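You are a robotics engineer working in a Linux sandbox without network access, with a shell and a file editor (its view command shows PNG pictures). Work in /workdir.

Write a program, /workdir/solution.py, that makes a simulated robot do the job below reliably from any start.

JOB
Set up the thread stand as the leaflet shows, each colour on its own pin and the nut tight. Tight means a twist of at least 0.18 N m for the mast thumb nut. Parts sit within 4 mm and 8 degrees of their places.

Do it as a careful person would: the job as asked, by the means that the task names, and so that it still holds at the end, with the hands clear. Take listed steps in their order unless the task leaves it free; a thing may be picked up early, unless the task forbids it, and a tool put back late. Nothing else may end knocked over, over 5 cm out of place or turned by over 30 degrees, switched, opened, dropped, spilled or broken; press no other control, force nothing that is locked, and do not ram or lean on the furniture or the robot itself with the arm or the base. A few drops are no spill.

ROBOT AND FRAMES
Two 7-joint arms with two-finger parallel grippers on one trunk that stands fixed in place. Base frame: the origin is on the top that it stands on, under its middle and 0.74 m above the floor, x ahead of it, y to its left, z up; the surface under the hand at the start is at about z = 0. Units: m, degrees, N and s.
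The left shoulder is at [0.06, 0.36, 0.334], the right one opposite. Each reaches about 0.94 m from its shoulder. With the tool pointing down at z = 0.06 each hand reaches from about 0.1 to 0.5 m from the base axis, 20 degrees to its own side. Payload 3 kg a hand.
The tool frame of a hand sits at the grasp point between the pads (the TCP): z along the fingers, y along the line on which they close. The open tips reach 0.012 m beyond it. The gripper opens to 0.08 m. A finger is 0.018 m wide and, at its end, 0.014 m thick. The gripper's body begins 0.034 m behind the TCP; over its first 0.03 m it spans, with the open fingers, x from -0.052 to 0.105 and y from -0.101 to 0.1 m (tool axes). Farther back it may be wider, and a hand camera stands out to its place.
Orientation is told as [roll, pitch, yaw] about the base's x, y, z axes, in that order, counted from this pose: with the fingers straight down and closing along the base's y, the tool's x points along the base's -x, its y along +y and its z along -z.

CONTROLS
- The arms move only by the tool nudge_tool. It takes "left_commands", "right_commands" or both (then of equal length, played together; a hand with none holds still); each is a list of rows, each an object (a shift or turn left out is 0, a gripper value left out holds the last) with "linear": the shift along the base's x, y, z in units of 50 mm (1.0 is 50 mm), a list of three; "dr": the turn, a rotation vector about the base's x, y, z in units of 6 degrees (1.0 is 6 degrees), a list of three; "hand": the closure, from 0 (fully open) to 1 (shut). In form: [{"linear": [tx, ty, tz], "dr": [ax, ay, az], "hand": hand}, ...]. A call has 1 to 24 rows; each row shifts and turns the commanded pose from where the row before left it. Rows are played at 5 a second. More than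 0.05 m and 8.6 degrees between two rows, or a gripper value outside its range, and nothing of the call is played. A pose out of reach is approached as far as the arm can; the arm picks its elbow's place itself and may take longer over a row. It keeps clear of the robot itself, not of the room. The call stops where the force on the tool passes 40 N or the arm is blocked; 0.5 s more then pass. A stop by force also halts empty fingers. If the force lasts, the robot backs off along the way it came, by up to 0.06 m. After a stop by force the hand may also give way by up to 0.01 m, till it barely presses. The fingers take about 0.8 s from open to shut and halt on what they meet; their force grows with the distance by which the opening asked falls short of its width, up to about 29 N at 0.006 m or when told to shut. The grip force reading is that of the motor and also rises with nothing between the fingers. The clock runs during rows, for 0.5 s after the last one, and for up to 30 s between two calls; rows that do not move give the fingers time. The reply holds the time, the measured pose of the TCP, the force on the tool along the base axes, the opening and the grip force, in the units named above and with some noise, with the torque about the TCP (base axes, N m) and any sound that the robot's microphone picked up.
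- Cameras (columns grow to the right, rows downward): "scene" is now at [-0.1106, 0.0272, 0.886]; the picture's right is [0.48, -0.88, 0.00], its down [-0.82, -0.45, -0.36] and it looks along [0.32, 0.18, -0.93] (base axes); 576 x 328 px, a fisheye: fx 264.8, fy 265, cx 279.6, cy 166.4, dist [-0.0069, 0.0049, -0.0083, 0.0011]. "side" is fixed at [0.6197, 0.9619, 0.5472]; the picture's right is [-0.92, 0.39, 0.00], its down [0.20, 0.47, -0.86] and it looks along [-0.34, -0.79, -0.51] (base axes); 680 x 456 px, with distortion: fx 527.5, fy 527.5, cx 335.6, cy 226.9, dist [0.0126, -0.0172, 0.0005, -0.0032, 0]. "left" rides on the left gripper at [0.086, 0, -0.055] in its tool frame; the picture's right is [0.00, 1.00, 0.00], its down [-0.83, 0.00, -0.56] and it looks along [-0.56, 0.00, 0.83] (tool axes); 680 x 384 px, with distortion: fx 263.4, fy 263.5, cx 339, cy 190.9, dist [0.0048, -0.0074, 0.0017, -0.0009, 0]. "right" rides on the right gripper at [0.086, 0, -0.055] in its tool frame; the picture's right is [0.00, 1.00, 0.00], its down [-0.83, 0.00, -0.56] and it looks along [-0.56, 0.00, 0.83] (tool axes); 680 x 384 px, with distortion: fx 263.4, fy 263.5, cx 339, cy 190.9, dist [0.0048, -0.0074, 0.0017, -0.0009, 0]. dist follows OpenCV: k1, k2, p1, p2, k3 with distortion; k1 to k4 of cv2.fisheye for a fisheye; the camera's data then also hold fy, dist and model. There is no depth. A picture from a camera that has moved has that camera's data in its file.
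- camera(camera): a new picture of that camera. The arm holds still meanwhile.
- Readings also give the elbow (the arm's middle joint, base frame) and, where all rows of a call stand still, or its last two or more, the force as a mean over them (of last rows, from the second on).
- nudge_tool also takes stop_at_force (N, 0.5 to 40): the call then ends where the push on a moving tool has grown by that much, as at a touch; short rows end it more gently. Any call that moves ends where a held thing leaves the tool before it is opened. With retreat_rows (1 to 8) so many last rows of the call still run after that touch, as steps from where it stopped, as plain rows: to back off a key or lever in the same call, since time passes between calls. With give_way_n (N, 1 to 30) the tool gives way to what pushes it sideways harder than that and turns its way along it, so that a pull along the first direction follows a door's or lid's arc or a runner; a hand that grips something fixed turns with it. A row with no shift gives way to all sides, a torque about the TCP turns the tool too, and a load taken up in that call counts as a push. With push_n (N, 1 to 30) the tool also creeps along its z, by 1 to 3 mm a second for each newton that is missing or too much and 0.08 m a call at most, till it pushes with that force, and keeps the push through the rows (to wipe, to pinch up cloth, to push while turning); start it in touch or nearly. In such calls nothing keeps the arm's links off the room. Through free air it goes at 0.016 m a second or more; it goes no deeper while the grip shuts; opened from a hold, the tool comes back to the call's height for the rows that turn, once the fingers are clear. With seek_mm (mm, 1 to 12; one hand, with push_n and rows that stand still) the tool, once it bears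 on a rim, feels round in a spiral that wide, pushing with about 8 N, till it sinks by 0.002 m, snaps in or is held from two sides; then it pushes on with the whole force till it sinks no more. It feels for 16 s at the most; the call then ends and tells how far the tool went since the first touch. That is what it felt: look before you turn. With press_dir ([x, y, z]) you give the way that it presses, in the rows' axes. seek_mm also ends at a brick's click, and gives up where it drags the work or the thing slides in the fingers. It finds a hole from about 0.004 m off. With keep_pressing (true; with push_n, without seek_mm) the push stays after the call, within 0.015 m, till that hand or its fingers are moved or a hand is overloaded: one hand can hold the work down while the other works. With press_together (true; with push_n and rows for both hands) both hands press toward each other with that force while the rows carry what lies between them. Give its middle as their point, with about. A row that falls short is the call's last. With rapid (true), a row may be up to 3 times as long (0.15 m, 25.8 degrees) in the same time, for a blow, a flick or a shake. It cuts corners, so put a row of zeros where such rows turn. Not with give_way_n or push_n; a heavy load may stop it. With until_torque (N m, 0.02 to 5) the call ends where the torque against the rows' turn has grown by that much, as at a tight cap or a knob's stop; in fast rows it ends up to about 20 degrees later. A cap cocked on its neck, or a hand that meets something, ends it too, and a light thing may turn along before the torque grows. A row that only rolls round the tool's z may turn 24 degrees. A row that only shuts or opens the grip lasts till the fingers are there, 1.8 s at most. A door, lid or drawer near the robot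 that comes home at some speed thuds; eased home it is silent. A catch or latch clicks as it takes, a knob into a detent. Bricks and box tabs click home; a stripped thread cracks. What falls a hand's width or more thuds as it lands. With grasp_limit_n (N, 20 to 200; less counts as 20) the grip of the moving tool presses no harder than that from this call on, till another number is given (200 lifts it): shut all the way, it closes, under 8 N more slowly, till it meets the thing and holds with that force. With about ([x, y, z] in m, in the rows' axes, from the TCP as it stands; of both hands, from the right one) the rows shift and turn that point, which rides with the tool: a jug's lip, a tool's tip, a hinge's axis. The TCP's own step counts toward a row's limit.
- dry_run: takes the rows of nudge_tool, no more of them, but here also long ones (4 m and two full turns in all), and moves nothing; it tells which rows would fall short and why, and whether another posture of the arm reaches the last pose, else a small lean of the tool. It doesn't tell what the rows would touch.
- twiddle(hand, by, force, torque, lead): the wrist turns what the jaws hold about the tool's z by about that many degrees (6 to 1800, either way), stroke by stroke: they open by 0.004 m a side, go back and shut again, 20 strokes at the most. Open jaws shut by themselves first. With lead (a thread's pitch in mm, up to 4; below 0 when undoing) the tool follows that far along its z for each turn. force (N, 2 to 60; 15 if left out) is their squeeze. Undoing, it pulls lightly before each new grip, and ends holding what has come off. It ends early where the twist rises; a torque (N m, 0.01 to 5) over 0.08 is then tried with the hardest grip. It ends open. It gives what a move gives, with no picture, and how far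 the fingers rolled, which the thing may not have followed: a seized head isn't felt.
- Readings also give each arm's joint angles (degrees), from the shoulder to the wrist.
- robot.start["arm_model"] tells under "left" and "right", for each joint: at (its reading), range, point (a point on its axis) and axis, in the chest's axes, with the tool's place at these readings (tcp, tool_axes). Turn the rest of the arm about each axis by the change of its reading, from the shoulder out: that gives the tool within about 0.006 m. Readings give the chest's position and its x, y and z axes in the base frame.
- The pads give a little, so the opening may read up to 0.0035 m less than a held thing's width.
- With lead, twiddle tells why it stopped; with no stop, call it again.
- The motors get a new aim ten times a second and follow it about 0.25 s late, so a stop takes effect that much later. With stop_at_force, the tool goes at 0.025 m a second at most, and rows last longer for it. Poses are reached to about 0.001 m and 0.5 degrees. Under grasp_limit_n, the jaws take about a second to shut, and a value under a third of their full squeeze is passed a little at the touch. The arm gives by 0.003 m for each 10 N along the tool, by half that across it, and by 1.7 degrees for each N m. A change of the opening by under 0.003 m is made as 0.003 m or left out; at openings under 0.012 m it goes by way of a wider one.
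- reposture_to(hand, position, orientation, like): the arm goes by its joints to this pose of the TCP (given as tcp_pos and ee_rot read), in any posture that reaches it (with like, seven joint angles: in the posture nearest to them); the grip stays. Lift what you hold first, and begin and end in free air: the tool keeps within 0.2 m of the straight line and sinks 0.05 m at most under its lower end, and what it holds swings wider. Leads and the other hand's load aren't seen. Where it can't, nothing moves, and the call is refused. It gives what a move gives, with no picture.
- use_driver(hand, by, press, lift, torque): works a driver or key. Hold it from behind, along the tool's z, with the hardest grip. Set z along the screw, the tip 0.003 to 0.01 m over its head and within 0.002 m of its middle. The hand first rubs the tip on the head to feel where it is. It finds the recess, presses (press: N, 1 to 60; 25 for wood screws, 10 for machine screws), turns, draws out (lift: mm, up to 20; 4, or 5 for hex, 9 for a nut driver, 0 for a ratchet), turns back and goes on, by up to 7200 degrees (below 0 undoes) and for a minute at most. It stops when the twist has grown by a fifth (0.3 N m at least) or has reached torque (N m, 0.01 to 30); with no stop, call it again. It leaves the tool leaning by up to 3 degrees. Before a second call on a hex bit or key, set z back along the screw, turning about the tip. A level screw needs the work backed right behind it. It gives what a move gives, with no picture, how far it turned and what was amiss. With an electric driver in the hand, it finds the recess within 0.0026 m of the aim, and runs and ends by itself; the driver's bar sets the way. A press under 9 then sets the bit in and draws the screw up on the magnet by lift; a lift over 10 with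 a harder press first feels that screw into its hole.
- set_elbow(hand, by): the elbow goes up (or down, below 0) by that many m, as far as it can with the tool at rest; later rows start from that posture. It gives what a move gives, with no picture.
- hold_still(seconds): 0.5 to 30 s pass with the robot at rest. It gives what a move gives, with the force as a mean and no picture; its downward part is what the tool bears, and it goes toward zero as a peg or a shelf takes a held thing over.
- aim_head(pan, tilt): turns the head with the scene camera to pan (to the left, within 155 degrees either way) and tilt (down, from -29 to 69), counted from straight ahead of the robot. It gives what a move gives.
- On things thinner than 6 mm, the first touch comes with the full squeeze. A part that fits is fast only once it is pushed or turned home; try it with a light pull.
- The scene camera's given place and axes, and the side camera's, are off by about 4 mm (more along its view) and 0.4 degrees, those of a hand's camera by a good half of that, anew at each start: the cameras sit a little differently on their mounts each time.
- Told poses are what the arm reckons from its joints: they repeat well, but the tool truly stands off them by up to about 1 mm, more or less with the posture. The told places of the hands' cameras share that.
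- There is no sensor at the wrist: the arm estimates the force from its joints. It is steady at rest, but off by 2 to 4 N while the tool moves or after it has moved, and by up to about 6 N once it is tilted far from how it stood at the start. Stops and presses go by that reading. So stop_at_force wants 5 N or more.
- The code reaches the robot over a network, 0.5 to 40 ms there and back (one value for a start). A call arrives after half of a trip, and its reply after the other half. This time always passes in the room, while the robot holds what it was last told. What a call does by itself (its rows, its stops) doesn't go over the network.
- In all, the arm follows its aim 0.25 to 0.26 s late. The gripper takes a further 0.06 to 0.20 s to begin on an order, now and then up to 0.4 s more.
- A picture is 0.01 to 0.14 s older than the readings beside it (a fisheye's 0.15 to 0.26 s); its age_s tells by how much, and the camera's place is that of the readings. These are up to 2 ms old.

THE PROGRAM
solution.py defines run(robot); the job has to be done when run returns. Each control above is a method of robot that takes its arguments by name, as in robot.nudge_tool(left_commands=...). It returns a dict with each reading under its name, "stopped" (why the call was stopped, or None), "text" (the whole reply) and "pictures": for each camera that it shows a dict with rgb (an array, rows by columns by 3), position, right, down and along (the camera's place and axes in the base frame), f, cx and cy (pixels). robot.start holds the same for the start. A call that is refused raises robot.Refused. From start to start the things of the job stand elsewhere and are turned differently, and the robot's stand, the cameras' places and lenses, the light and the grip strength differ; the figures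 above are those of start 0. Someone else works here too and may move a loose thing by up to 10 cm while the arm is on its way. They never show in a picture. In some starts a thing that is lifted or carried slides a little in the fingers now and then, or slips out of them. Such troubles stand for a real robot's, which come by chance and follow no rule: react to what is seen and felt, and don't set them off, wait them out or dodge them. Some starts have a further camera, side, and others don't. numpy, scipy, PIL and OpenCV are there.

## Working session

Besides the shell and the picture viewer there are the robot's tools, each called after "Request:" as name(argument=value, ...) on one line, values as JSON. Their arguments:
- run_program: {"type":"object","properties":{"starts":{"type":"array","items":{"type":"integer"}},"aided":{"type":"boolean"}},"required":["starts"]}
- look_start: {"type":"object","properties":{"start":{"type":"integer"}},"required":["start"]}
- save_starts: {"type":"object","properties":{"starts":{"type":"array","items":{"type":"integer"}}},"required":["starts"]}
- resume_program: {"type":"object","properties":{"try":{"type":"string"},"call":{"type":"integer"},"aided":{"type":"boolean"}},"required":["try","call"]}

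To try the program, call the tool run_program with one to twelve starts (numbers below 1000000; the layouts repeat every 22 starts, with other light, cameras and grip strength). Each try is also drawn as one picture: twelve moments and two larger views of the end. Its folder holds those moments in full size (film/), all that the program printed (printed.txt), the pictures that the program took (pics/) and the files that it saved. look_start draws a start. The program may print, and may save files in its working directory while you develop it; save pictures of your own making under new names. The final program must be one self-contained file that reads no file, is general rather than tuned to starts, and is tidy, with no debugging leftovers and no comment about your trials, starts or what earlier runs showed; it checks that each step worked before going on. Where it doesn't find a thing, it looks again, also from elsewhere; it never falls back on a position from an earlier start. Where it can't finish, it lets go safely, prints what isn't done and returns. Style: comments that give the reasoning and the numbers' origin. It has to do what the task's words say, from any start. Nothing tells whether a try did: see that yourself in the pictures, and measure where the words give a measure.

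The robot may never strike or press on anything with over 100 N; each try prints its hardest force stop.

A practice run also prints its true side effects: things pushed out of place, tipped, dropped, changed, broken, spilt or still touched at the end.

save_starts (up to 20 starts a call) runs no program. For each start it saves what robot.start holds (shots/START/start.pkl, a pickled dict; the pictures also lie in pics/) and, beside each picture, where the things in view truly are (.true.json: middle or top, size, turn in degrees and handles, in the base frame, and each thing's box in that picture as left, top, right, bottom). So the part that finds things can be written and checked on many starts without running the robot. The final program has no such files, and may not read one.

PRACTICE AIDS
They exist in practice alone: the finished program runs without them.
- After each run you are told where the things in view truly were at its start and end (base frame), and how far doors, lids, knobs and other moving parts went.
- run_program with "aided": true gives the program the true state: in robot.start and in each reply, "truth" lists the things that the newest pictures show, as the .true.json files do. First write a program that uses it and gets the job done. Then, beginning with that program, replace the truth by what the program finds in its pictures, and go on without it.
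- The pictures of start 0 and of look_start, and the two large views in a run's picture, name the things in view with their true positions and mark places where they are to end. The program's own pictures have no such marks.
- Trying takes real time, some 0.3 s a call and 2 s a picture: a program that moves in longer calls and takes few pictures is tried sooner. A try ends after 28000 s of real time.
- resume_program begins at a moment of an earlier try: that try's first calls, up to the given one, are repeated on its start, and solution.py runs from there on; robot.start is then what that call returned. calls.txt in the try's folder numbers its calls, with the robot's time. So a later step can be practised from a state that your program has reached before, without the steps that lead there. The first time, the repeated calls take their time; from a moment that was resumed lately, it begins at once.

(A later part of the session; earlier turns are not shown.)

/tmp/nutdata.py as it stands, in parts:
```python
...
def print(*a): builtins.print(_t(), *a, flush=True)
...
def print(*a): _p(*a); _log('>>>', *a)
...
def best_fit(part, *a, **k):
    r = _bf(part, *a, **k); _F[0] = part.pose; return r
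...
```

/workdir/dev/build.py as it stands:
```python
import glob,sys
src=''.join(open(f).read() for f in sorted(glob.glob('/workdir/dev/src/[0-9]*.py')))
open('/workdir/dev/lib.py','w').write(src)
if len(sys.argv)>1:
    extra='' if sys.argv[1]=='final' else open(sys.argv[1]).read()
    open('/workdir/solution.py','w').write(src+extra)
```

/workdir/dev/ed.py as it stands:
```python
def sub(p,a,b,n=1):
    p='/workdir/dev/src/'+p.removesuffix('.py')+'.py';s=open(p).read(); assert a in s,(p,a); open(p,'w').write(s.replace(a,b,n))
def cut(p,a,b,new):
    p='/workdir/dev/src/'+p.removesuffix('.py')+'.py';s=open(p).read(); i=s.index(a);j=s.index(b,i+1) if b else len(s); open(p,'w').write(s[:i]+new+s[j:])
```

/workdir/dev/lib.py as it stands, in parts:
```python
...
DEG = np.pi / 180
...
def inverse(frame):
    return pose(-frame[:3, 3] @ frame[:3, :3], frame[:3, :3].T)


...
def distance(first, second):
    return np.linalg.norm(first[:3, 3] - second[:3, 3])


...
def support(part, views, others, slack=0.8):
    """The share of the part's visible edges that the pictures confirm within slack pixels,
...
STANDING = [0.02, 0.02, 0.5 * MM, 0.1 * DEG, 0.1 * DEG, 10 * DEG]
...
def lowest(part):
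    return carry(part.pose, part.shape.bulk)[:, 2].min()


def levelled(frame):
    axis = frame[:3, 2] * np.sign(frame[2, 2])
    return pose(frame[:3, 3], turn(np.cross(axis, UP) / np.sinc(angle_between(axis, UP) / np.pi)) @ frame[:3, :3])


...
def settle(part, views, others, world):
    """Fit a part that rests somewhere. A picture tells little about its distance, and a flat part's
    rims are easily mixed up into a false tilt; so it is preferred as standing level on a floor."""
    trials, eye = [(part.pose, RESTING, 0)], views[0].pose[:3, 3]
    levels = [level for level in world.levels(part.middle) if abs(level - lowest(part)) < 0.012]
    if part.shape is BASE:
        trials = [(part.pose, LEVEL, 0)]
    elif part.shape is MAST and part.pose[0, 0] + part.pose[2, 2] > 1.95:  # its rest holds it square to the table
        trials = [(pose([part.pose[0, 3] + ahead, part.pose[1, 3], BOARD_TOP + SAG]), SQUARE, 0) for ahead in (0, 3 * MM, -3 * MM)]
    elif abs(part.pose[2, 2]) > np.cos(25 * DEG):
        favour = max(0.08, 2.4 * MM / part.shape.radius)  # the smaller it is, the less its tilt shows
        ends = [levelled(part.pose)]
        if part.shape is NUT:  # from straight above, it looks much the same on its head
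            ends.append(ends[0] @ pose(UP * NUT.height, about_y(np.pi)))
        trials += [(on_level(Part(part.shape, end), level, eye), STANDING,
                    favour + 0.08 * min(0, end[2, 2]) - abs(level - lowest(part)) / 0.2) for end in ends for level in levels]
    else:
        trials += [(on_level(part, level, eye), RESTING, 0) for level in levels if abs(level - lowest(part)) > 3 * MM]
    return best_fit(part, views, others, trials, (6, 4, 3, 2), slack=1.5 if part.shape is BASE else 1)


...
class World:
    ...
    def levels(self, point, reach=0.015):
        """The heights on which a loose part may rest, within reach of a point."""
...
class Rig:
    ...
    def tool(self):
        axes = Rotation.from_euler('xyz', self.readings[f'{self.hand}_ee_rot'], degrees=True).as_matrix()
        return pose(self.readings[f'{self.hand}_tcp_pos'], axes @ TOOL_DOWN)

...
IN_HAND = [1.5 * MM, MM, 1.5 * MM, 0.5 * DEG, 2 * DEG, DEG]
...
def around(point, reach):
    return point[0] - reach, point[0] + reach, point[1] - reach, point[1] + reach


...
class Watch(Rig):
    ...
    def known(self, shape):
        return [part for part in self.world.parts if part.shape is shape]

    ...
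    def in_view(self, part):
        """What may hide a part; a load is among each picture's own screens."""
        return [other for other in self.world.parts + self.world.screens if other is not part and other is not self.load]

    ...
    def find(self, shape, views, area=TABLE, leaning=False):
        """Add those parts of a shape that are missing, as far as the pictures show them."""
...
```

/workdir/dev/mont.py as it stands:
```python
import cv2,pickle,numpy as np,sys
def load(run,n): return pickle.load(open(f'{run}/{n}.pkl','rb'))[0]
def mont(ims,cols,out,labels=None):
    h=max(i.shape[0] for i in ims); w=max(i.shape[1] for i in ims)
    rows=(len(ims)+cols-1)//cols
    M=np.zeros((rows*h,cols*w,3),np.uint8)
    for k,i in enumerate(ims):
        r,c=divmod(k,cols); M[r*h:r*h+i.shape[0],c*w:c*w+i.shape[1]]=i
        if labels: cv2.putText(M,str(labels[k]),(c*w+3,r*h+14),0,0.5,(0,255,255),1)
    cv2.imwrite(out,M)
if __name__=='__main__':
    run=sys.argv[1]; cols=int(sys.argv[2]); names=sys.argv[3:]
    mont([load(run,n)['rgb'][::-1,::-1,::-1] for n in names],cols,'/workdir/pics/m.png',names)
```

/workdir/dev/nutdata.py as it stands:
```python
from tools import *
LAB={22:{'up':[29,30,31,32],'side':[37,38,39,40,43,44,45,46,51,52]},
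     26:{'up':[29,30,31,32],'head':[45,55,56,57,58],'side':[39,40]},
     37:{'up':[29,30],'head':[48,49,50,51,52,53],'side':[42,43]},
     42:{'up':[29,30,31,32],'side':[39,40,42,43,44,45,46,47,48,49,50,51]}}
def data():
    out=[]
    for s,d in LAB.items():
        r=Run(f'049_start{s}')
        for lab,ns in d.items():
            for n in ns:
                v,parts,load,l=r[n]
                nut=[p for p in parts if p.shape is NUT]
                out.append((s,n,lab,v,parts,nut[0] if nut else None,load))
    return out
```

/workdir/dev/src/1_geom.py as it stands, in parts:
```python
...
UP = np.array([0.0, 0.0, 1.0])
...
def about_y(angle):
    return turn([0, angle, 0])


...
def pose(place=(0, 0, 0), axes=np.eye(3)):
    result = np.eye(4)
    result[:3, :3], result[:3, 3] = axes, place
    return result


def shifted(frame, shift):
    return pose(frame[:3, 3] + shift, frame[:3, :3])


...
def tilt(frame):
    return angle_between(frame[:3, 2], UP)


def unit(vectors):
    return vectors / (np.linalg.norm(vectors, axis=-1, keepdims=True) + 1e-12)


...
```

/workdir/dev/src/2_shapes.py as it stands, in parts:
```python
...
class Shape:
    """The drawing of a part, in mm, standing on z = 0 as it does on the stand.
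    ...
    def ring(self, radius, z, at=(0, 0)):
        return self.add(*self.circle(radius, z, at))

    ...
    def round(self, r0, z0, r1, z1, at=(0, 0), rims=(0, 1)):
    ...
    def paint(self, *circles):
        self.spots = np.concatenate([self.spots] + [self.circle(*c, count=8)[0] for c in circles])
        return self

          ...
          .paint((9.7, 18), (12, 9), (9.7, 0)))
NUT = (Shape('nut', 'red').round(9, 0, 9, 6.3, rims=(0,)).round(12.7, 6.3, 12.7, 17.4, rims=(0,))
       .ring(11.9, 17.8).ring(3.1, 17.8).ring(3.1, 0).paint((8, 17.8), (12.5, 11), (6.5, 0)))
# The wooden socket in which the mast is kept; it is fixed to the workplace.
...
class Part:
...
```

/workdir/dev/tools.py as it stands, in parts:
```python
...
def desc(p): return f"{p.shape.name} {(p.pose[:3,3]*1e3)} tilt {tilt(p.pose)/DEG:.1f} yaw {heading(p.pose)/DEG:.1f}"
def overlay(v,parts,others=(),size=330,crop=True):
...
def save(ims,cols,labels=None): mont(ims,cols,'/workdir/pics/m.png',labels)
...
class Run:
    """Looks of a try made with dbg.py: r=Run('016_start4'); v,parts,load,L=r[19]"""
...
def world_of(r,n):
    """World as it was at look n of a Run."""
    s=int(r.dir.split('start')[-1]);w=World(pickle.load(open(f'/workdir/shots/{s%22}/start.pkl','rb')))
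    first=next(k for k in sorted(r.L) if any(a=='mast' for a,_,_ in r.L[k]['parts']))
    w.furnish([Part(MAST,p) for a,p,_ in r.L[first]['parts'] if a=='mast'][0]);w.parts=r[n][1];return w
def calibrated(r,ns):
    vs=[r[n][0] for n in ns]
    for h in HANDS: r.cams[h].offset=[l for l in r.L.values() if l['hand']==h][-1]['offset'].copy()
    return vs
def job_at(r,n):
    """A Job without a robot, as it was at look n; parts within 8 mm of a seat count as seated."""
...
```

View /workdir/pics/m.png

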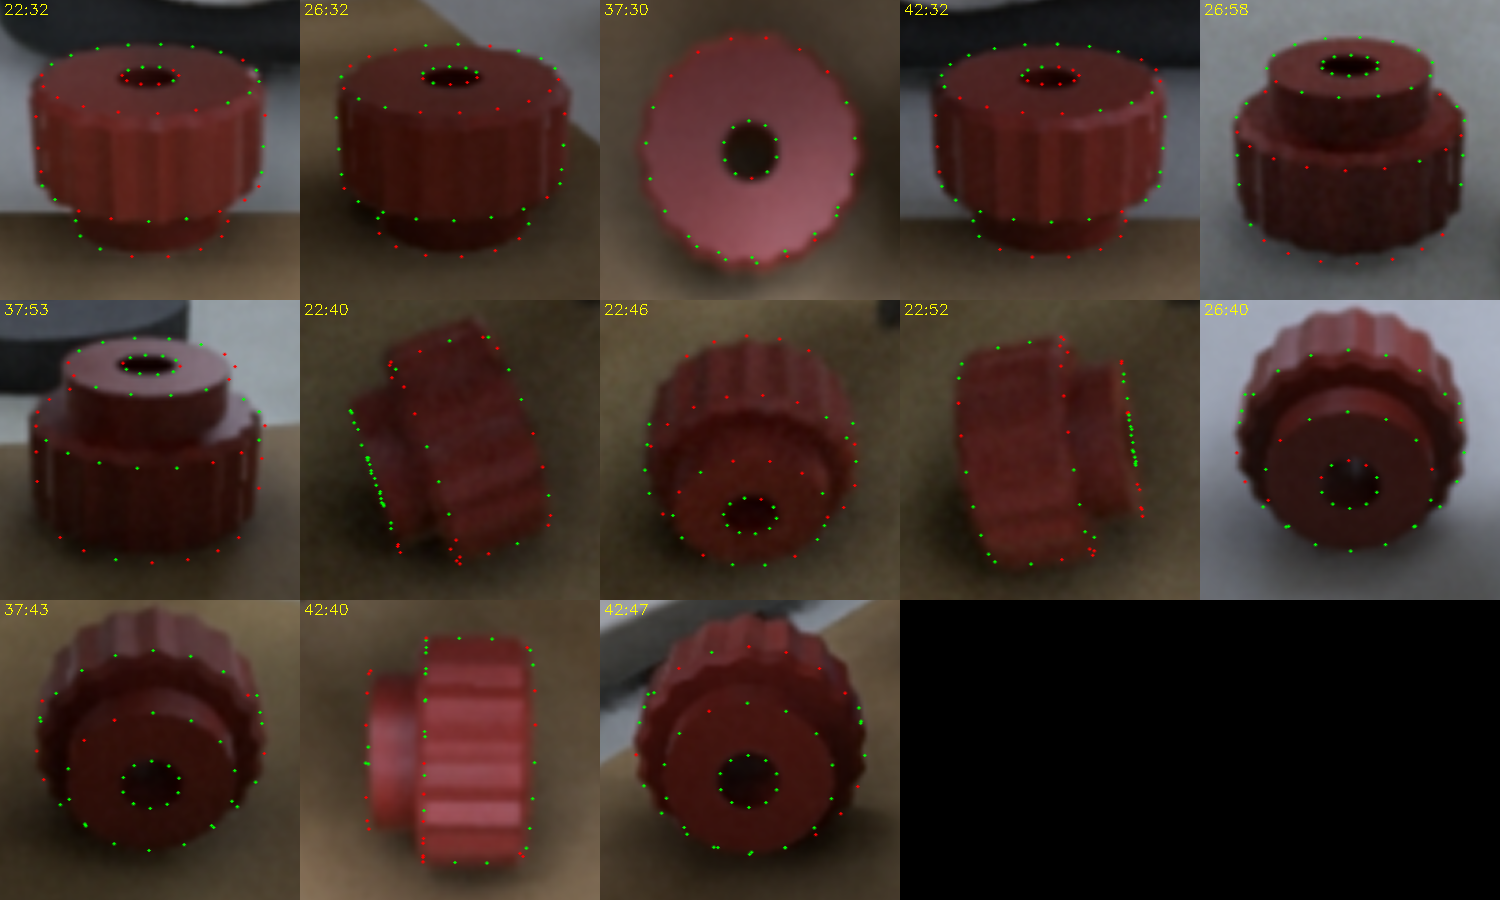

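```bash
cd /workdir/dev; export OMP_NUM_THREADS=1 PYTHONPATH=$PYTHONPATH:.; cat > nutfit2.py <<'EOF'
from nutdata import *
D=data(); by={(s,n):(lab,v,parts,nut) for s,n,lab,v,parts,nut,load in D}
G,poses=pickle.load(open('/tmp/nutposes.pkl','rb'))
def make(rc,hc,rk,H,ch,cr,rl):
    return (Shape('nut','red').round(rc,0,rc,hc,rims=(0,)).round(rk,hc,rk,H-ch,rims=()).ring(rk-rl,hc-.05).ring(rk-cr,H).ring(3.1,H).ring(3.1,0).paint((8,H),(rk-.3,11),(6.5,0)))
def total(p,verbose=False):
    sh=make(*p); out=[]
    for (s,ns,lab),fr in zip(G,poses):
        vs=[by[s,n][1] for n in ns]; part=Part(sh,None)
        if lab!='side': fr=levelled(fr)
        best_fit(part,vs,[],[(fr,[.02,.02,.002,.2*DEG,.2*DEG,10*DEG],0)],(3,2,2),slack=.8)
        near=[v for v in vs if distance(v.pose,part.pose)<.15]
        out.append(support(part,near,[],.8)[0])
        if verbose: print(s,ns[0],lab,desc(part),'%.2f low %.1f'%(out[-1],lowest(part)*1e3))
    return np.mean(out)
res=[]
for H in (16,16.5,17,17.5,18):
    for hc in (5,5.5,6,6.5):
        p=[9,hc,12.7,H,.4,.6,0]; res.append((total(p),p)); print(H,hc,'%.3f'%res[-1][0],end='; ')
    print()
best,p=max(res); p=np.array(p,float)
for step in (.4,.2,.1):
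    imp=True
    while imp:
        imp=False
        for k in range(7):
            for d in (step,-step):
                q=p.copy(); q[k]+=d
                if q[4:].min()<0: continue
                t=total(q)
                if t>best+1e-3: best,p,imp=t,q,True
    print(step,np.round(p,2).tolist(),best,flush=True)
total(p,True)
EOF
time python3 nutfit2.py
```

```text
16 5 0.527; 16 5.5 0.531; 16 6 0.532; 16 6.5 0.511; 
16.5 5 0.538; 16.5 5.5 0.573; 16.5 6 0.581; 16.5 6.5 0.550; 
17 5 0.532; 17 5.5 0.572; 17 6 0.595; 17 6.5 0.564; 
17.5 5 0.525; 17.5 5.5 0.539; 17.5 6 0.590; 17.5 6.5 0.583; 
18 5 0.499; 18 5.5 0.539; 18 6 0.543; 18 6.5 0.563; 
0.4 [9.0, 6.0, 12.7, 17.0, 0.0, 0.6, 0.0] 0.6050292549109783
0.2 [9.0, 6.0, 12.5, 17.2, 0.0, 0.6, 0.0] 0.6219682603072545
0.1 [9.0, 5.9, 12.5, 17.2, 0.0, 0.6, 0.1] 0.6298420326487147
22 29 up nut [ 304.4 -222.1    8. ] tilt 0.1 yaw 0.0 0.63 low 8.0
26 29 up nut [ 242.8 -120.     8.1] tilt 0.2 yaw 0.0 0.76 low 8.1
37 29 up nut [ 311.1 -190.4    2.9] tilt 0.1 yaw -1.3 0.00 low 2.9
42 29 up nut [ 279.  -224.7    7.8] tilt 0.2 yaw 0.3 0.71 low 7.8
26 55 head nut [241.7 153.5  18.5] tilt 179.9 yaw 180.0 0.79 low 1.3
37 48 head nut [237.   -9.6  25.7] tilt 179.9 yaw -180.0 0.65 low 8.4
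22 39 side nut [ 380.8 -171.9   17.7] tilt 91.8 yaw -31.8 0.65 low 4.7
22 45 side nut [ 388.4 -153.5   22.3] tilt 90.2 yaw 44.6 0.55 low 9.8
22 51 side nut [ 374.4 -160.2   20.8] tilt 85.9 yaw -41.4 0.47 low 8.8
26 39 side nut [264.6  76.4  11.9] tilt 90.1 yaw -39.8 0.85 low -0.7
37 42 side nut [292.5 -20.3  20.8] tilt 90.1 yaw 11.3 0.91 low 8.3
42 39 side nut [301.8  -0.7  19.5] tilt 91.9 yaw 50.0 0.58 low 6.4
42 45 side nut [294.1  -9.5  21.5] tilt 90.1 yaw -149.8 0.66 low 9.0
real	0m15.436s
user	0m15.412s
sys	0m0.156s
```

```bash
cd /workdir/dev; export OMP_NUM_THREADS=1 PYTHONPATH=$PYTHONPATH:.; python3 - <<'EOF'
from ed import *
sub('2_shapes','''NUT = (Shape('nut', 'red').round(9, 0, 9, 6.3, rims=(0,)).round(12.7, 6.3, 12.7, 17.4, rims=(0,))
       .ring(11.9, 17.8).ring(3.1, 17.8).ring(3.1, 0).paint((8, 17.8), (12.5, 11), (6.5, 0)))''',
'''NUT = (Shape('nut', 'red').round(9, 0, 9, 6, rims=(0,)).round(12.6, 6, 12.6, 17.1, rims=(0,))
       .ring(12, 17.1).ring(3.1, 17.1).ring(3.1, 0).paint((8, 17.1), (12.4, 11), (6.5, 0)))''')
EOF
python3 build.py; sed -n 1,136p src/1_geom.py | grep -n "def hidden" -A22; cat > nutend.py <<'EOF'
from nutdata import *
D=data(); by={(s,n):(lab,v,parts,nut) for s,n,lab,v,parts,nut,load in D}
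G,poses=pickle.load(open('/tmp/nutposes.pkl','rb'))
W={}
for (s,ns,lab),fr in zip(G,poses):
    if s not in W: W[s]=world_of(Run(f'049_start{s}'),29)
    w=W[s]
    if lab=='side': continue
    true=Part(NUT,levelled(fr)); lev=min(w.levels(true.middle),key=lambda l:abs(l-lowest(true))); true.pose=shifted(true.pose,UP*(lev-lowest(true)))
    sets=[[n] for n in ns]+[ns[i:i+2] for i in range(0,len(ns),2)]
    for sub in sets:
        vs=[by[s,n][1] for n in sub]; row=[]
        for end in (true.pose,true.pose@pose(UP*NUT.height,about_y(np.pi))):
            p=Part(NUT,None); row.append(best_fit(p,vs,[],[(end,STANDING,0)],(6,4,3,2))[0])
        res=[]
        for end in (true.pose,true.pose@pose(UP*NUT.height,about_y(np.pi))):
            p=Part(NUT,shifted(end,[.001,.001,0])); settle(p,vs,[],w); res.append('%3.0f'%(tilt(p.pose)/DEG))
        el=[int(np.degrees(np.arcsin(unit(v.pose[:3,3]-true.middle)[2]))) for v in vs]
        print(s,sub,lab,'elev',el,'dist',[int(1e3*distance(v.pose,true.pose)) for v in vs],'true %.2f false %.2f'%tuple(row),'settle',res)
EOF
python3 nutend.py
```

```text
126:def hidden(points, eye, solids):
127-    """Which points have a solid between them and the eye."""
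128-    near, far = plane_distances(points, solids), plane_distances(eye[None], solids)
129-    near = near + 0.3 * MM  # a point on a solid's surface is not inside it
130-    with np.errstate(divide='ignore', invalid='ignore'):
131-        crossing = near / (near - far)
132-    enters = np.where(far < near, crossing, 0).max(axis=2)
133-    leaves = np.where(far > near, crossing, 1).min(axis=2)
134-    return (enters < leaves).any(axis=1)
135-
136-
22 [29] up elev [84] dist [254] true 0.90 false 0.62 settle ['  0', '  0']
22 [30] up elev [79] dist [141] true 0.69 false 0.46 settle ['  0', '  0']
22 [31] up elev [57] dist [193] true 0.83 false 0.49 settle ['  0', '  0']
22 [32] up elev [23] dist [113] true 0.82 false 0.33 settle ['  0', '  0']
22 [29, 30] up elev [84, 79] dist [254, 141] true 0.74 false 0.54 settle ['  0', '  0']
22 [31, 32] up elev [57, 23] dist [193, 113] true 0.84 false 0.34 settle ['  0', '  0']
26 [29] up elev [84] dist [255] true 0.90 false 0.62 settle ['  0', '  0']
26 [30] up elev [80] dist [142] true 0.86 false 0.60 settle ['  0', '  0']
26 [31] up elev [56] dist [195] true 0.83 false 0.47 settle ['  0', '  0']
26 [32] up elev [22] dist [116] true 0.73 false 0.22 settle ['  0', '  0']
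26 [29, 30] up elev [84, 80] dist [255, 142] true 0.87 false 0.60 settle ['  0', '  0']
26 [31, 32] up elev [56, 22] dist [195, 116] true 0.84 false 0.41 settle ['  0', '  0']
37 [29] up elev [85] dist [257] true 0.80 false 0.59 settle ['  0', '  0']
37 [30] up elev [81] dist [144] true 0.67 false 0.50 settle [' 10', '  0']
37 [29, 30] up elev [85, 81] dist [257, 144] true 0.68 false 0.54 settle ['  0', '  0']
42 [29] up elev [84] dist [253] true 0.84 false 0.63 settle ['  0', '  0']
42 [30] up elev [80] dist [140] true 0.61 false 0.53 settle ['  0', '  0']
42 [31] up elev [57] dist [192] true 0.85 false 0.51 settle ['  0', '  0']
42 [32] up elev [22] dist [111] true 0.69 false 0.23 settle ['  0', '  0']
42 [29, 30] up elev [84, 80] dist [253, 140] true 0.71 false 0.55 settle ['  0', '  0']
42 [31, 32] up elev [57, 22] dist [192, 111] true 0.86 false 0.33 settle ['  0', '  0']
26 [55] head elev [84] dist [247] true 0.99 false 0.94 settle ['  0', '  0']
26 [56] head elev [80] dist [127] true 0.92 false 0.69 settle ['180', '180']
26 [57] head elev [58] dist [187] true 0.91 false 0.64 settle ['180', '180']
26 [58] head elev [25] dist [108] true 0.86 false 0.29 settle ['180', '180']
26 [55, 56] head elev [84, 80] dist [247, 127] true 0.96 false 0.81 settle ['180', '180']
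26 [57, 58] head elev [58, 25] dist [187, 108] true 0.87 false 0.46 settle ['180', '180']
37 [48] head elev [66] dist [207] true 0.97 false 0.70 settle ['180', '180']
37 [49] head elev [45] dist [115] true 0.89 false 0.37 settle ['180', '180']
37 [50] head elev [85] dist [237] true 0.96 false 0.93 settle ['  0', '  0']
37 [51] head elev [80] dist [125] true 0.93 false 0.67 settle ['180', '180']
37 [52] head elev [57] dist [179] true 0.89 false 0.49 settle ['180', '180']
37 [53] head elev [23] dist [106] true 0.72 false 0.26 settle ['180', '180']
37 [48, 49] head elev [66, 45] dist [207, 115] true 0.93 false 0.55 settle ['180', '180']
37 [50, 51] head elev [85, 80] dist [237, 125] true 0.94 false 0.79 settle ['180', '180']
37 [52, 53] head elev [57, 23] dist [179, 106] true 0.86 false 0.38 settle ['180', '180']
```

```bash
cd /workdir/dev; export OMP_NUM_THREADS=1 PYTHONPATH=$PYTHONPATH:.; python3 - <<'EOF'
from ed import *
sub('4_search','''                    favour + 0.08 * min(0, end[2, 2]) - abs(level - lowest(part)) / 0.2) for end in ends for level in levels]''',
'''                    favour - 0.04 * (end is not ends[0]) - abs(level - lowest(part)) / 0.2) for end in ends for level in levels]''')
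EOF
python3 build.py; python3 nutend.py | grep -v "up.*\['  0', '  0'\]\|head.*\['180', '180'\]"; cat > nutside.py <<'EOF'
from nutdata import *
D=data(); by={(s,n):(lab,v,parts,nut) for s,n,lab,v,parts,nut,load in D}
G,poses=pickle.load(open('/tmp/nutposes.pkl','rb'))
W={}
def d(p): return 'mid %s tilt %.0f dir %.0f sc %.2f'%(p.middle*1e3,tilt(p.pose)/DEG,np.degrees(np.arctan2(p.pose[1,2],p.pose[0,2])),p.score)
for (s,ns,lab),fr in zip(G,poses):
    if s not in W: W[s]=world_of(Run(f'049_start{s}'),29)
    w=W[s]
    if lab!='side': continue
    print(s,ns,'ref',d(Part(NUT,fr)))
    for start,name in ((by[s,ns[0]][3].pose,'old'),(fr,'ref')):
        p=Part(NUT,start.copy()); print('  ',name,d(p))
        for k in (1,2):
            settle(p,[by[s,n][1] for n in ns[:k]],[],w); print('     ',k,d(p))
EOF
python3 nutside.py
```

```text
37 [30] up elev [81] dist [144] true 0.67 false 0.50 settle [' 10', '  0']
37 [50] head elev [85] dist [237] true 0.96 false 0.93 settle ['180', '  0']
22 [39, 40] ref mid [ 373.5 -167.9   16.9] tilt 92 dir 149 sc 0.00
   old mid [ 374.2 -163.4   20.8] tilt 90 dir 149 sc 0.00
      1 mid [ 374.5 -164.7   22.7] tilt 92 dir 145 sc 0.66
      2 mid [ 374.5 -165.5   21.4] tilt 92 dir 147 sc 0.60
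   ref mid [ 373.5 -167.9   16.9] tilt 92 dir 149 sc 0.00
      1 mid [ 374.7 -164.4   23.5] tilt 92 dir 145 sc 0.68
      2 mid [ 374.5 -165.5   21.4] tilt 92 dir 147 sc 0.59
22 [45, 46] ref mid [ 382.5 -159.4   22.2] tilt 90 dir -136 sc 0.00
   old mid [ 381.8 -158.6   20.8] tilt 90 dir -135 sc 0.00
      1 mid [ 381.2 -160.3   19.9] tilt 87 dir -135 sc 0.56
      2 mid [ 382.4 -159.6   22.2] tilt 89 dir -135 sc 0.57
   ref mid [ 382.5 -159.4   22.2] tilt 90 dir -136 sc 0.00
      1 mid [ 381.4 -160.1   20.6] tilt 87 dir -135 sc 0.56
      2 mid [ 382.4 -159.6   22.2] tilt 89 dir -135 sc 0.57
22 [51, 52] ref mid [ 380.3 -166.3   20.9] tilt 86 dir -42 sc 0.00
   old mid [ 380.  -164.2   20.9] tilt 89 dir -46 sc 0.00
      1 mid [ 380.6 -165.2   22.7] tilt 88 dir -46 sc 0.52
      2 mid [ 380.7 -165.7   21.8] tilt 87 dir -43 sc 0.51
   ref mid [ 380.3 -166.3   20.9] tilt 86 dir -42 sc 0.00
      1 mid [ 381.2 -166.1   22.7] tilt 84 dir -42 sc 0.63
      2 mid [ 381.3 -166.5   21.9] tilt 85 dir -40 sc 0.54
26 [39, 40] ref mid [257.6  81.2  11.8] tilt 90 dir 145 sc 0.00
   old mid [257.1  82.5  12.9] tilt 89 dir 145 sc 0.00
      1 mid [257.   81.4  10.7] tilt 90 dir 145 sc 0.87
      2 mid [257.6  81.3  11.9] tilt 90 dir 145 sc 0.85
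   ref mid [257.6  81.2  11.8] tilt 90 dir 145 sc 0.00
      1 mid [256.8  81.5  10.4] tilt 90 dir 145 sc 0.87
      2 mid [257.6  81.3  11.9] tilt 90 dir 145 sc 0.85
37 [42, 43] ref mid [284.5 -23.2  20.8] tilt 90 dir -160 sc 0.00
   old mid [283.8 -23.4  20.9] tilt 91 dir -160 sc 0.00
      1 mid [283.5 -23.2  19.3] tilt 89 dir -161 sc 0.78
      2 mid [284.4 -23.1  21. ] tilt 90 dir -161 sc 0.83
   ref mid [284.5 -23.2  20.8] tilt 90 dir -160 sc 0.00
      1 mid [283.5 -23.2  19.3] tilt 89 dir -161 sc 0.78
      2 mid [284.4 -23.1  20.9] tilt 90 dir -161 sc 0.83
42 [39, 40] ref mid [297.7  -7.8  19.2] tilt 92 dir -120 sc 0.00
   old mid [296.7  -8.3  20.9] tilt 91 dir -120 sc 0.00
      1 mid [296.7  -7.7  21.2] tilt 91 dir -120 sc 0.77
      2 mid [297.6  -8.   19.3] tilt 92 dir -120 sc 0.74
   ref mid [297.7  -7.8  19.2] tilt 92 dir -120 sc 0.00
      1 mid [297.   -7.9  20.4] tilt 91 dir -120 sc 0.78
      2 mid [297.5  -8.   19.4] tilt 92 dir -120 sc 0.76
42 [45, 46, 47, 48, 49, 50, 51] ref mid [301.4  -5.3  21.6] tilt 90 dir 30 sc 0.00
   old mid [299.6  -5.6  20.8] tilt 89 dir 30 sc 0.00
      1 mid [302.4  -4.7  19.8] tilt 90 dir 31 sc 0.78
      2 mid [303.5  -4.1  17.7] tilt 90 dir 31 sc 0.74
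   ref mid [301.4  -5.3  21.6] tilt 90 dir 30 sc 0.00
      1 mid [302.2  -4.9  20.3] tilt 90 dir 31 sc 0.79
      2 mid [303.4  -4.1  17.9] tilt 91 dir 31 sc 0.75
```

```bash
cd /workdir/dev; export OMP_NUM_THREADS=1 PYTHONPATH=$PYTHONPATH:.; python3 - <<'EOF'
from tools import *
def d(p): return 'mid %s tilt %.0f dir %.0f sc %.2f'%(p.middle*1e3,tilt(p.pose)/DEG,np.degrees(np.arctan2(p.pose[1,2],p.pose[0,2])),p.score)
for s in (22,26,37,42):
    r=Run(f'049_start{s}')
    print(s,[ (n,'L' if any(x[2] for x in l['parts']) else '', '' if any(x[0]=='nut' for x in l['parts']) else '-') for n,l in r.L.items() if n>28])
    j=job_at(r,29); nut=j.known(NUT)[0]; print(' ref',d(nut)); j.world.parts.remove(nut)
    vs=calibrated(r,range(1,19))
    t=time.time(); j.find(NUT,vs); print(' survey',[d(p) for p in j.known(NUT)],time.time()-t)
EOF
```

```text
22 [(29, '', ''), (30, '', ''), (31, '', ''), (32, '', ''), (33, '', ''), (34, '', ''), (35, 'L', ''), (36, '', '-'), (37, '', '-'), (38, '', '-'), (39, '', ''), (40, '', ''), (41, 'L', ''), (42, '', '-'), (43, '', '-'), (44, '', '-'), (45, '', ''), (46, '', ''), (47, 'L', ''), (48, '', '-'), (49, '', '-'), (50, '', '-'), (51, '', ''), (52, '', ''), (53, 'L', ''), (54, '', '-'), (55, '', '-'), (56, '', '-'), (57, '', ''), (58, '', ''), (59, '', '-'), (60, '', '-'), (61, '', '-'), (62, '', ''), (63, '', ''), (64, 'L', ''), (65, '', '-'), (66, '', '-'), (67, '', '-'), (68, '', ''), (69, '', ''), (70, 'L', ''), (71, '', '-'), (72, '', '-'), (73, '', '-'), (74, '', ''), (75, '', ''), (76, 'L', ''), (77, '', '-'), (78, '', '-'), (79, '', '-'), (80, '', ''), (81, '', ''), (82, 'L', ''), (83, '', '-'), (84, '', '-'), (85, '', '-'), (86, '', ''), (87, '', ''), (88, 'L', ''), (89, '', '-'), (90, '', '-'), (91, '', '-'), (92, '', ''), (93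, '', ''), (94, 'L', ''), (95, '', '-'), (96, '', '-'), (97, '', '-'), (98, '', ''), (99, '', ''), (100, 'L', '')]
 ref mid [ 303.5 -222.3   17.4] tilt 0 dir 0 sc 0.00
 survey ['mid [ 303.6 -222.6   17.3] tilt 0 dir 105 sc 0.83'] 2.4739186763763428
26 [(29, '', ''), (30, '', ''), (31, '', ''), (32, '', ''), (33, '', ''), (34, '', ''), (35, 'L', ''), (36, '', '-'), (37, '', '-'), (38, '', '-'), (39, '', ''), (40, '', ''), (41, 'L', ''), (42, '', '-'), (43, '', '-'), (44, '', '-'), (45, '', ''), (46, '', ''), (47, '', ''), (48, '', ''), (49, '', ''), (50, '', ''), (51, '', ''), (52, '', '-'), (53, '', '-'), (54, '', '-'), (55, '', ''), (56, '', ''), (57, '', ''), (58, '', '')]
 ref mid [ 242.2 -118.9   16.6] tilt 0 dir 0 sc 0.00
 survey ['mid [ 242.2 -118.9   16.7] tilt 0 dir 84 sc 0.91'] 17.5652437210083
37 [(29, '', ''), (30, '', ''), (31, '', ''), (32, '', ''), (33, 'L', ''), (34, '', '-'), (35, '', '-'), (36, '', '-'), (37, '', ''), (38, '', ''), (39, '', '-'), (40, '', '-'), (41, '', '-'), (42, '', ''), (43, '', ''), (44, 'L', ''), (45, '', '-'), (46, '', '-'), (47, '', '-'), (48, '', ''), (49, '', ''), (50, '', ''), (51, '', ''), (52, '', ''), (53, '', '')]
 ref mid [ 312.2 -189.    17.1] tilt 0 dir 0 sc 0.00
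 survey ['mid [ 312.3 -189.1   17.1] tilt 0 dir 114 sc 0.92'] 1.6536622047424316
42 [(29, '', ''), (30, '', ''), (31, '', ''), (32, '', ''), (33, '', ''), (34, '', ''), (35, 'L', ''), (36, '', '-'), (37, '', '-'), (38, '', '-'), (39, '', ''), (40, '', ''), (41, 'L', ''), (42, '', '-'), (43, '', '-'), (44, '', '-'), (45, '', ''), (46, '', ''), (47, '', ''), (48, '', ''), (49, '', ''), (50, '', ''), (51, '', ''), (52, '', ''), (53, '', ''), (54, '', ''), (55, '', ''), (56, '', ''), (57, '', ''), (58, '', ''), (59, '', '')]
 ref mid [ 280.8 -224.9   16.9] tilt 0 dir 0 sc 0.00
 survey ['mid [ 280.8 -225.1   16.9] tilt 0 dir 111 sc 0.88'] 1.6263010501861572
```

```bash
cd /workdir/dev; export OMP_NUM_THREADS=1 PYTHONPATH=$PYTHONPATH:.; cat > nuthunt.py <<'EOF'
from tools import *
def d(p): return 'mid %s tilt %.0f dir %.0f sc %.2f'%(p.middle*1e3,tilt(p.pose)/DEG,np.degrees(np.arctan2(p.pose[1,2],p.pose[0,2])),p.score)
ims=[];labs=[]
for s in map(int,sys.argv[1:]):
    r=Run(f'049_start{s}')
    has=lambda n:n in r.L and any(x[0]=='nut' for x in r.L[n]['parts'])
    for n in r.L:
        if n>30 and not has(n) and not has(n+1) and not has(n+2) and has(n+3) and has(n+4):
            j=job_at(r,n); was=job_at(r,n+3).known(NUT)[0]
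            t=time.time(); j.find(NUT,[r[k][0] for k in (n,n+1,n+2)],around(was.middle,.2),leaning=True)
            print(s,n,'was',d(was),'%.0fs'%(time.time()-t))
            for p in j.known(NUT):
                print('     now',d(p))
                vs=[]
                for k in (n+3,n+4):
                    vs.append(r[k][0]); settle(p,vs,j.in_view(p),j.world); print('      ',k,d(p))
                ims.append(overlay(vs[-1],[p],size=220));labs.append(f'{s}:{k}')
save(ims,7,labs)
EOF
python3 nuthunt.py 22 26 37 42
```

```text
22 36 was mid [ 374.2 -163.4   20.8] tilt 90 dir 149 sc 0.00 1s
     now mid [ 374.2 -163.6   20.7] tilt 91 dir 148 sc 0.83
       39 mid [ 374.5 -164.7   22.7] tilt 92 dir 145 sc 0.67
       40 mid [ 374.5 -165.6   21.4] tilt 92 dir 147 sc 0.60
22 42 was mid [ 381.8 -158.6   20.8] tilt 90 dir -135 sc 0.00 1s
     now mid [ 381.7 -158.8   20.6] tilt 90 dir -136 sc 0.79
       45 mid [ 381.2 -160.4   19.8] tilt 87 dir -135 sc 0.56
       46 mid [ 382.4 -159.6   22.2] tilt 89 dir -135 sc 0.57
22 48 was mid [ 380.  -164.2   20.9] tilt 89 dir -46 sc 0.00 1s
     now mid [ 379.9 -164.4   20.7] tilt 89 dir -46 sc 0.68
       51 mid [ 380.7 -165.1   22.9] tilt 88 dir -46 sc 0.51
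       52 mid [ 380.8 -165.6   21.9] tilt 87 dir -43 sc 0.51
22 54 was mid [ 380.9 -158.4   20.8] tilt 90 dir 42 sc 0.00 1s
     now mid [ 381.  -158.5   20.6] tilt 89 dir 43 sc 0.79
       57 mid [ 380.6 -160.    19.4] tilt 91 dir 45 sc 0.68
       58 mid [ 381.2 -159.4   21.3] tilt 91 dir 45 sc 0.28
22 59 was mid [ 303.2 -165.7   20.8] tilt 90 dir 14 sc 0.00 1s
     now mid [ 303.4 -165.8   21. ] tilt 90 dir 15 sc 0.68
       62 mid [ 303.5 -165.7   21.1] tilt 92 dir 15 sc 0.65
       63 mid [ 303.6 -165.7   20.7] tilt 91 dir 16 sc 0.67
22 65 was mid [ 381.2 -169.9   20.9] tilt 91 dir 105 sc 0.00 1s
     now mid [ 381.3 -169.7   20.6] tilt 90 dir 105 sc 0.84
       68 mid [ 381.2 -170.3   20. ] tilt 90 dir 104 sc 0.68
       69 mid [ 381.5 -170.6   19.9] tilt 90 dir 105 sc 0.74
22 71 was mid [ 380.6 -158.6   21. ] tilt 89 dir -124 sc 0.00 1s
     now mid [ 380.5 -158.9   20.9] tilt 90 dir -124 sc 0.77
       74 mid [ 380.7 -159.8   21.7] tilt 85 dir -123 sc 0.61
       75 mid [ 381.4 -159.5   22.7] tilt 88 dir -124 sc 0.62
22 77 was mid [ 380.8 -165.2   20.8] tilt 89 dir -34 sc 0.00 1s
     now mid [ 381.  -165.2   20.7] tilt 89 dir -34 sc 0.71
       80 mid [ 381.6 -166.7   22.1] tilt 89 dir -32 sc 0.63
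       81 mid [ 381.6 -167.    21.6] tilt 89 dir -33 sc 0.57
22 83 was mid [ 383.2 -159.5   20.9] tilt 91 dir 43 sc 0.00 1s
     now mid [ 383.3 -159.6   20.6] tilt 90 dir 43 sc 0.77
       86 mid [ 382.5 -161.3   19.9] tilt 91 dir 44 sc 0.67
       87 mid [ 383.1 -161.    21.3] tilt 91 dir 43 sc 0.72
22 89 was mid [ 378.1 -163.2   20.8] tilt 90 dir 134 sc 0.00 1s
     now mid [ 378.1 -163.2   20.7] tilt 91 dir 134 sc 0.76
       92 mid [ 378.6 -163.5   23.8] tilt 93 dir 131 sc 0.77
       93 mid [ 378.5 -164.1   22. ] tilt 92 dir 132 sc 0.64
22 95 was mid [ 382.9 -158.9   20.8] tilt 90 dir -137 sc 0.00 1s
     now mid [ 382.9 -159.    20.6] tilt 90 dir -137 sc 0.77
       98 mid [ 381.9 -160.9   18.6] tilt 88 dir -138 sc 0.69
       99 mid [ 383.3 -160.2   21.8] tilt 89 dir -136 sc 0.65
26 36 was mid [257.1  82.5  12.9] tilt 89 dir 145 sc 0.00 1s
     now mid [257.1  82.4  13. ] tilt 89 dir 145 sc 0.80
       39 mid [257.   81.3  10.8] tilt 90 dir 145 sc 0.88
       40 mid [257.6  81.3  11.9] tilt 90 dir 145 sc 0.85
26 42 was mid [250.3  76.2   8.6] tilt 0 dir 0 sc 0.00 1s
     now mid [250.4  76.5   9.3] tilt 180 dir -142 sc 0.93
       45 mid [250.2  76.8   9.6] tilt 180 dir -173 sc 0.88
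       46 mid [250.2  76.8   9.6] tilt 180 dir -169 sc 0.41
26 52 was mid [242.1 153.8   9.4] tilt 0 dir 0 sc 0.00 1s
     now mid [242.1 154.3   8.7] tilt 180 dir -111 sc 0.89
       55 mid [241.7 153.5   9.6] tilt 180 dir 80 sc 0.99
       56 mid [241.7 153.4   9.6] tilt 180 dir 49 sc 0.96
37 34 was mid [237.  -10.8  20.8] tilt 90 dir -119 sc 0.00 1s
     now mid [237.1 -10.9  20.6] tilt 90 dir -119 sc 0.77
       37 mid [237.4 -10.7  19. ] tilt 90 dir -119 sc 0.87
       38 mid [237.2 -11.1  20.1] tilt 90 dir -119 sc 0.37
37 39 was mid [283.8 -23.4  20.9] tilt 91 dir -160 sc 0.00 1s
     now mid [283.6 -23.5  20.7] tilt 91 dir -160 sc 0.82
       42 mid [283.5 -23.3  19.3] tilt 89 dir -161 sc 0.77
       43 mid [284.4 -23.1  20.9] tilt 90 dir -161 sc 0.83
37 45 was mid [236.2 -10.1  16.8] tilt 0 dir 0 sc 0.00 1s
     now mid [236.4 -10.1  16.6] tilt 180 dir 149 sc 0.89
       48 mid [237.2  -9.4  17.6] tilt 180 dir 44 sc 0.97
       49 mid [237.3  -9.4  17.4] tilt 180 dir 79 sc 0.94
42 36 was mid [296.7  -8.3  20.9] tilt 91 dir -120 sc 0.00 1s
     now mid [296.7  -8.3  20.8] tilt 91 dir -120 sc 0.79
       39 mid [296.7  -7.7  21.1] tilt 91 dir -120 sc 0.77
       40 mid [297.6  -8.1  19.2] tilt 92 dir -120 sc 0.76
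42 42 was mid [299.6  -5.6  20.8] tilt 89 dir 30 sc 0.00 1s
     now mid [299.8  -5.5  20.7] tilt 88 dir 30 sc 0.79
       45 mid [302.5  -4.7  19.7] tilt 90 dir 31 sc 0.78
       46 mid [303.5  -4.1  17.7] tilt 91 dir 31 sc 0.74
```

View /workdir/pics/m.png

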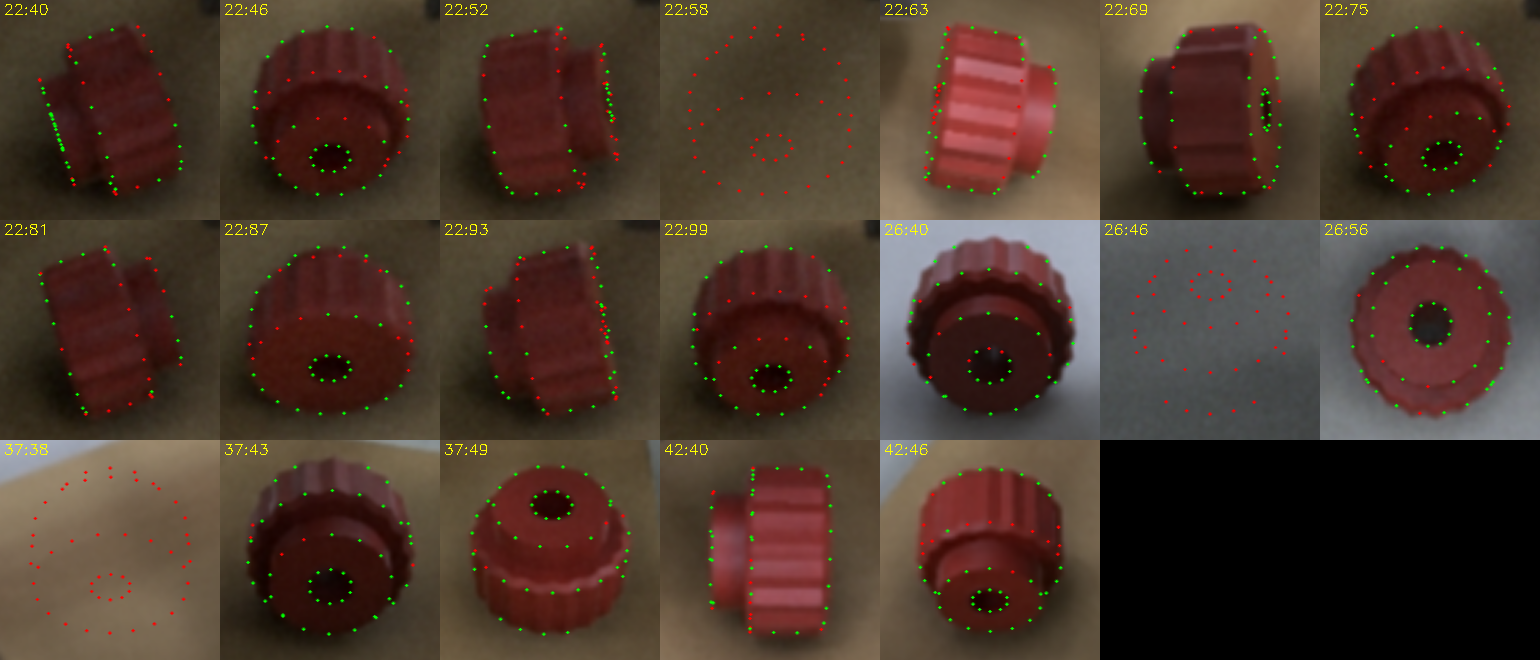

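```bash
cd /workdir/dev; export OMP_NUM_THREADS=1 PYTHONPATH=$PYTHONPATH:.; python3 - <<'EOF'
from tools import *
OLD=(Shape('nut', 'red').round(7.8, 0, 7.8, 6, rims=(0,)).round(12.8, 6, 12.8, 16.8, rims=(0,)).ring(11.6, 17.3).ring(3.1, 17.3).ring(3.1, 0).paint((8, 17.3), (12.5, 11), (10, 6)))
ims=[];labs=[]
for s,n in ((22,35),(26,35),(37,33),(42,35)):
    r=Run(f'049_start{s}'); v,parts,load,l=r[n]; tool=l['tool']
    print(s,n,'believed',(inverse(tool)@load.pose)[:3,3]*1e3)
    for sh in (OLD,NUT):
        p=Part(sh,None)
        sc=best_fit(p,[v],[],[(load.pose,(tool[:3,:3],IN_HAND),0)],(8,5,3,2,2),slack=1.5)
        loc=inverse(tool)@p.pose
        print('   ',loc[:3,3]*1e3,'axis',np.round(loc[:3,2],2).tolist(),'%.2f'%sc[0])
        ims.append(overlay(v,[p],size=330));labs.append(f'{s}:{n}')
save(ims,4,labs)
EOF
```

```text
22 35 believed [-12.3  -0.1  11.8]
    [-13.   -0.5   9.9] axis [0.76, -0.0, -0.66] 0.74
    [-12.9  -0.5  10.2] axis [0.75, 0.0, -0.67] 0.80
26 35 believed [ 7.3  0.  15.4]
    [ 7.6 -0.5 15.7] axis [-0.44, -0.0, -0.9] 0.73
    [ 7.3 -0.5 15.7] axis [-0.44, -0.0, -0.9] 0.80
37 33 believed [ 7.7 -0.  15.1]
    [ 9.   1.2 15.6] axis [-0.44, -0.0, -0.9] 0.78
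    [ 8.5  0.8 15.5] axis [-0.44, 0.0, -0.9] 0.74
42 35 believed [ 9.3  0.  14.5]
    [10.1  1.1 15.2] axis [-0.56, 0.0, -0.83] 0.84
    [ 9.9  0.5 15.1] axis [-0.55, -0.0, -0.83] 0.89
```

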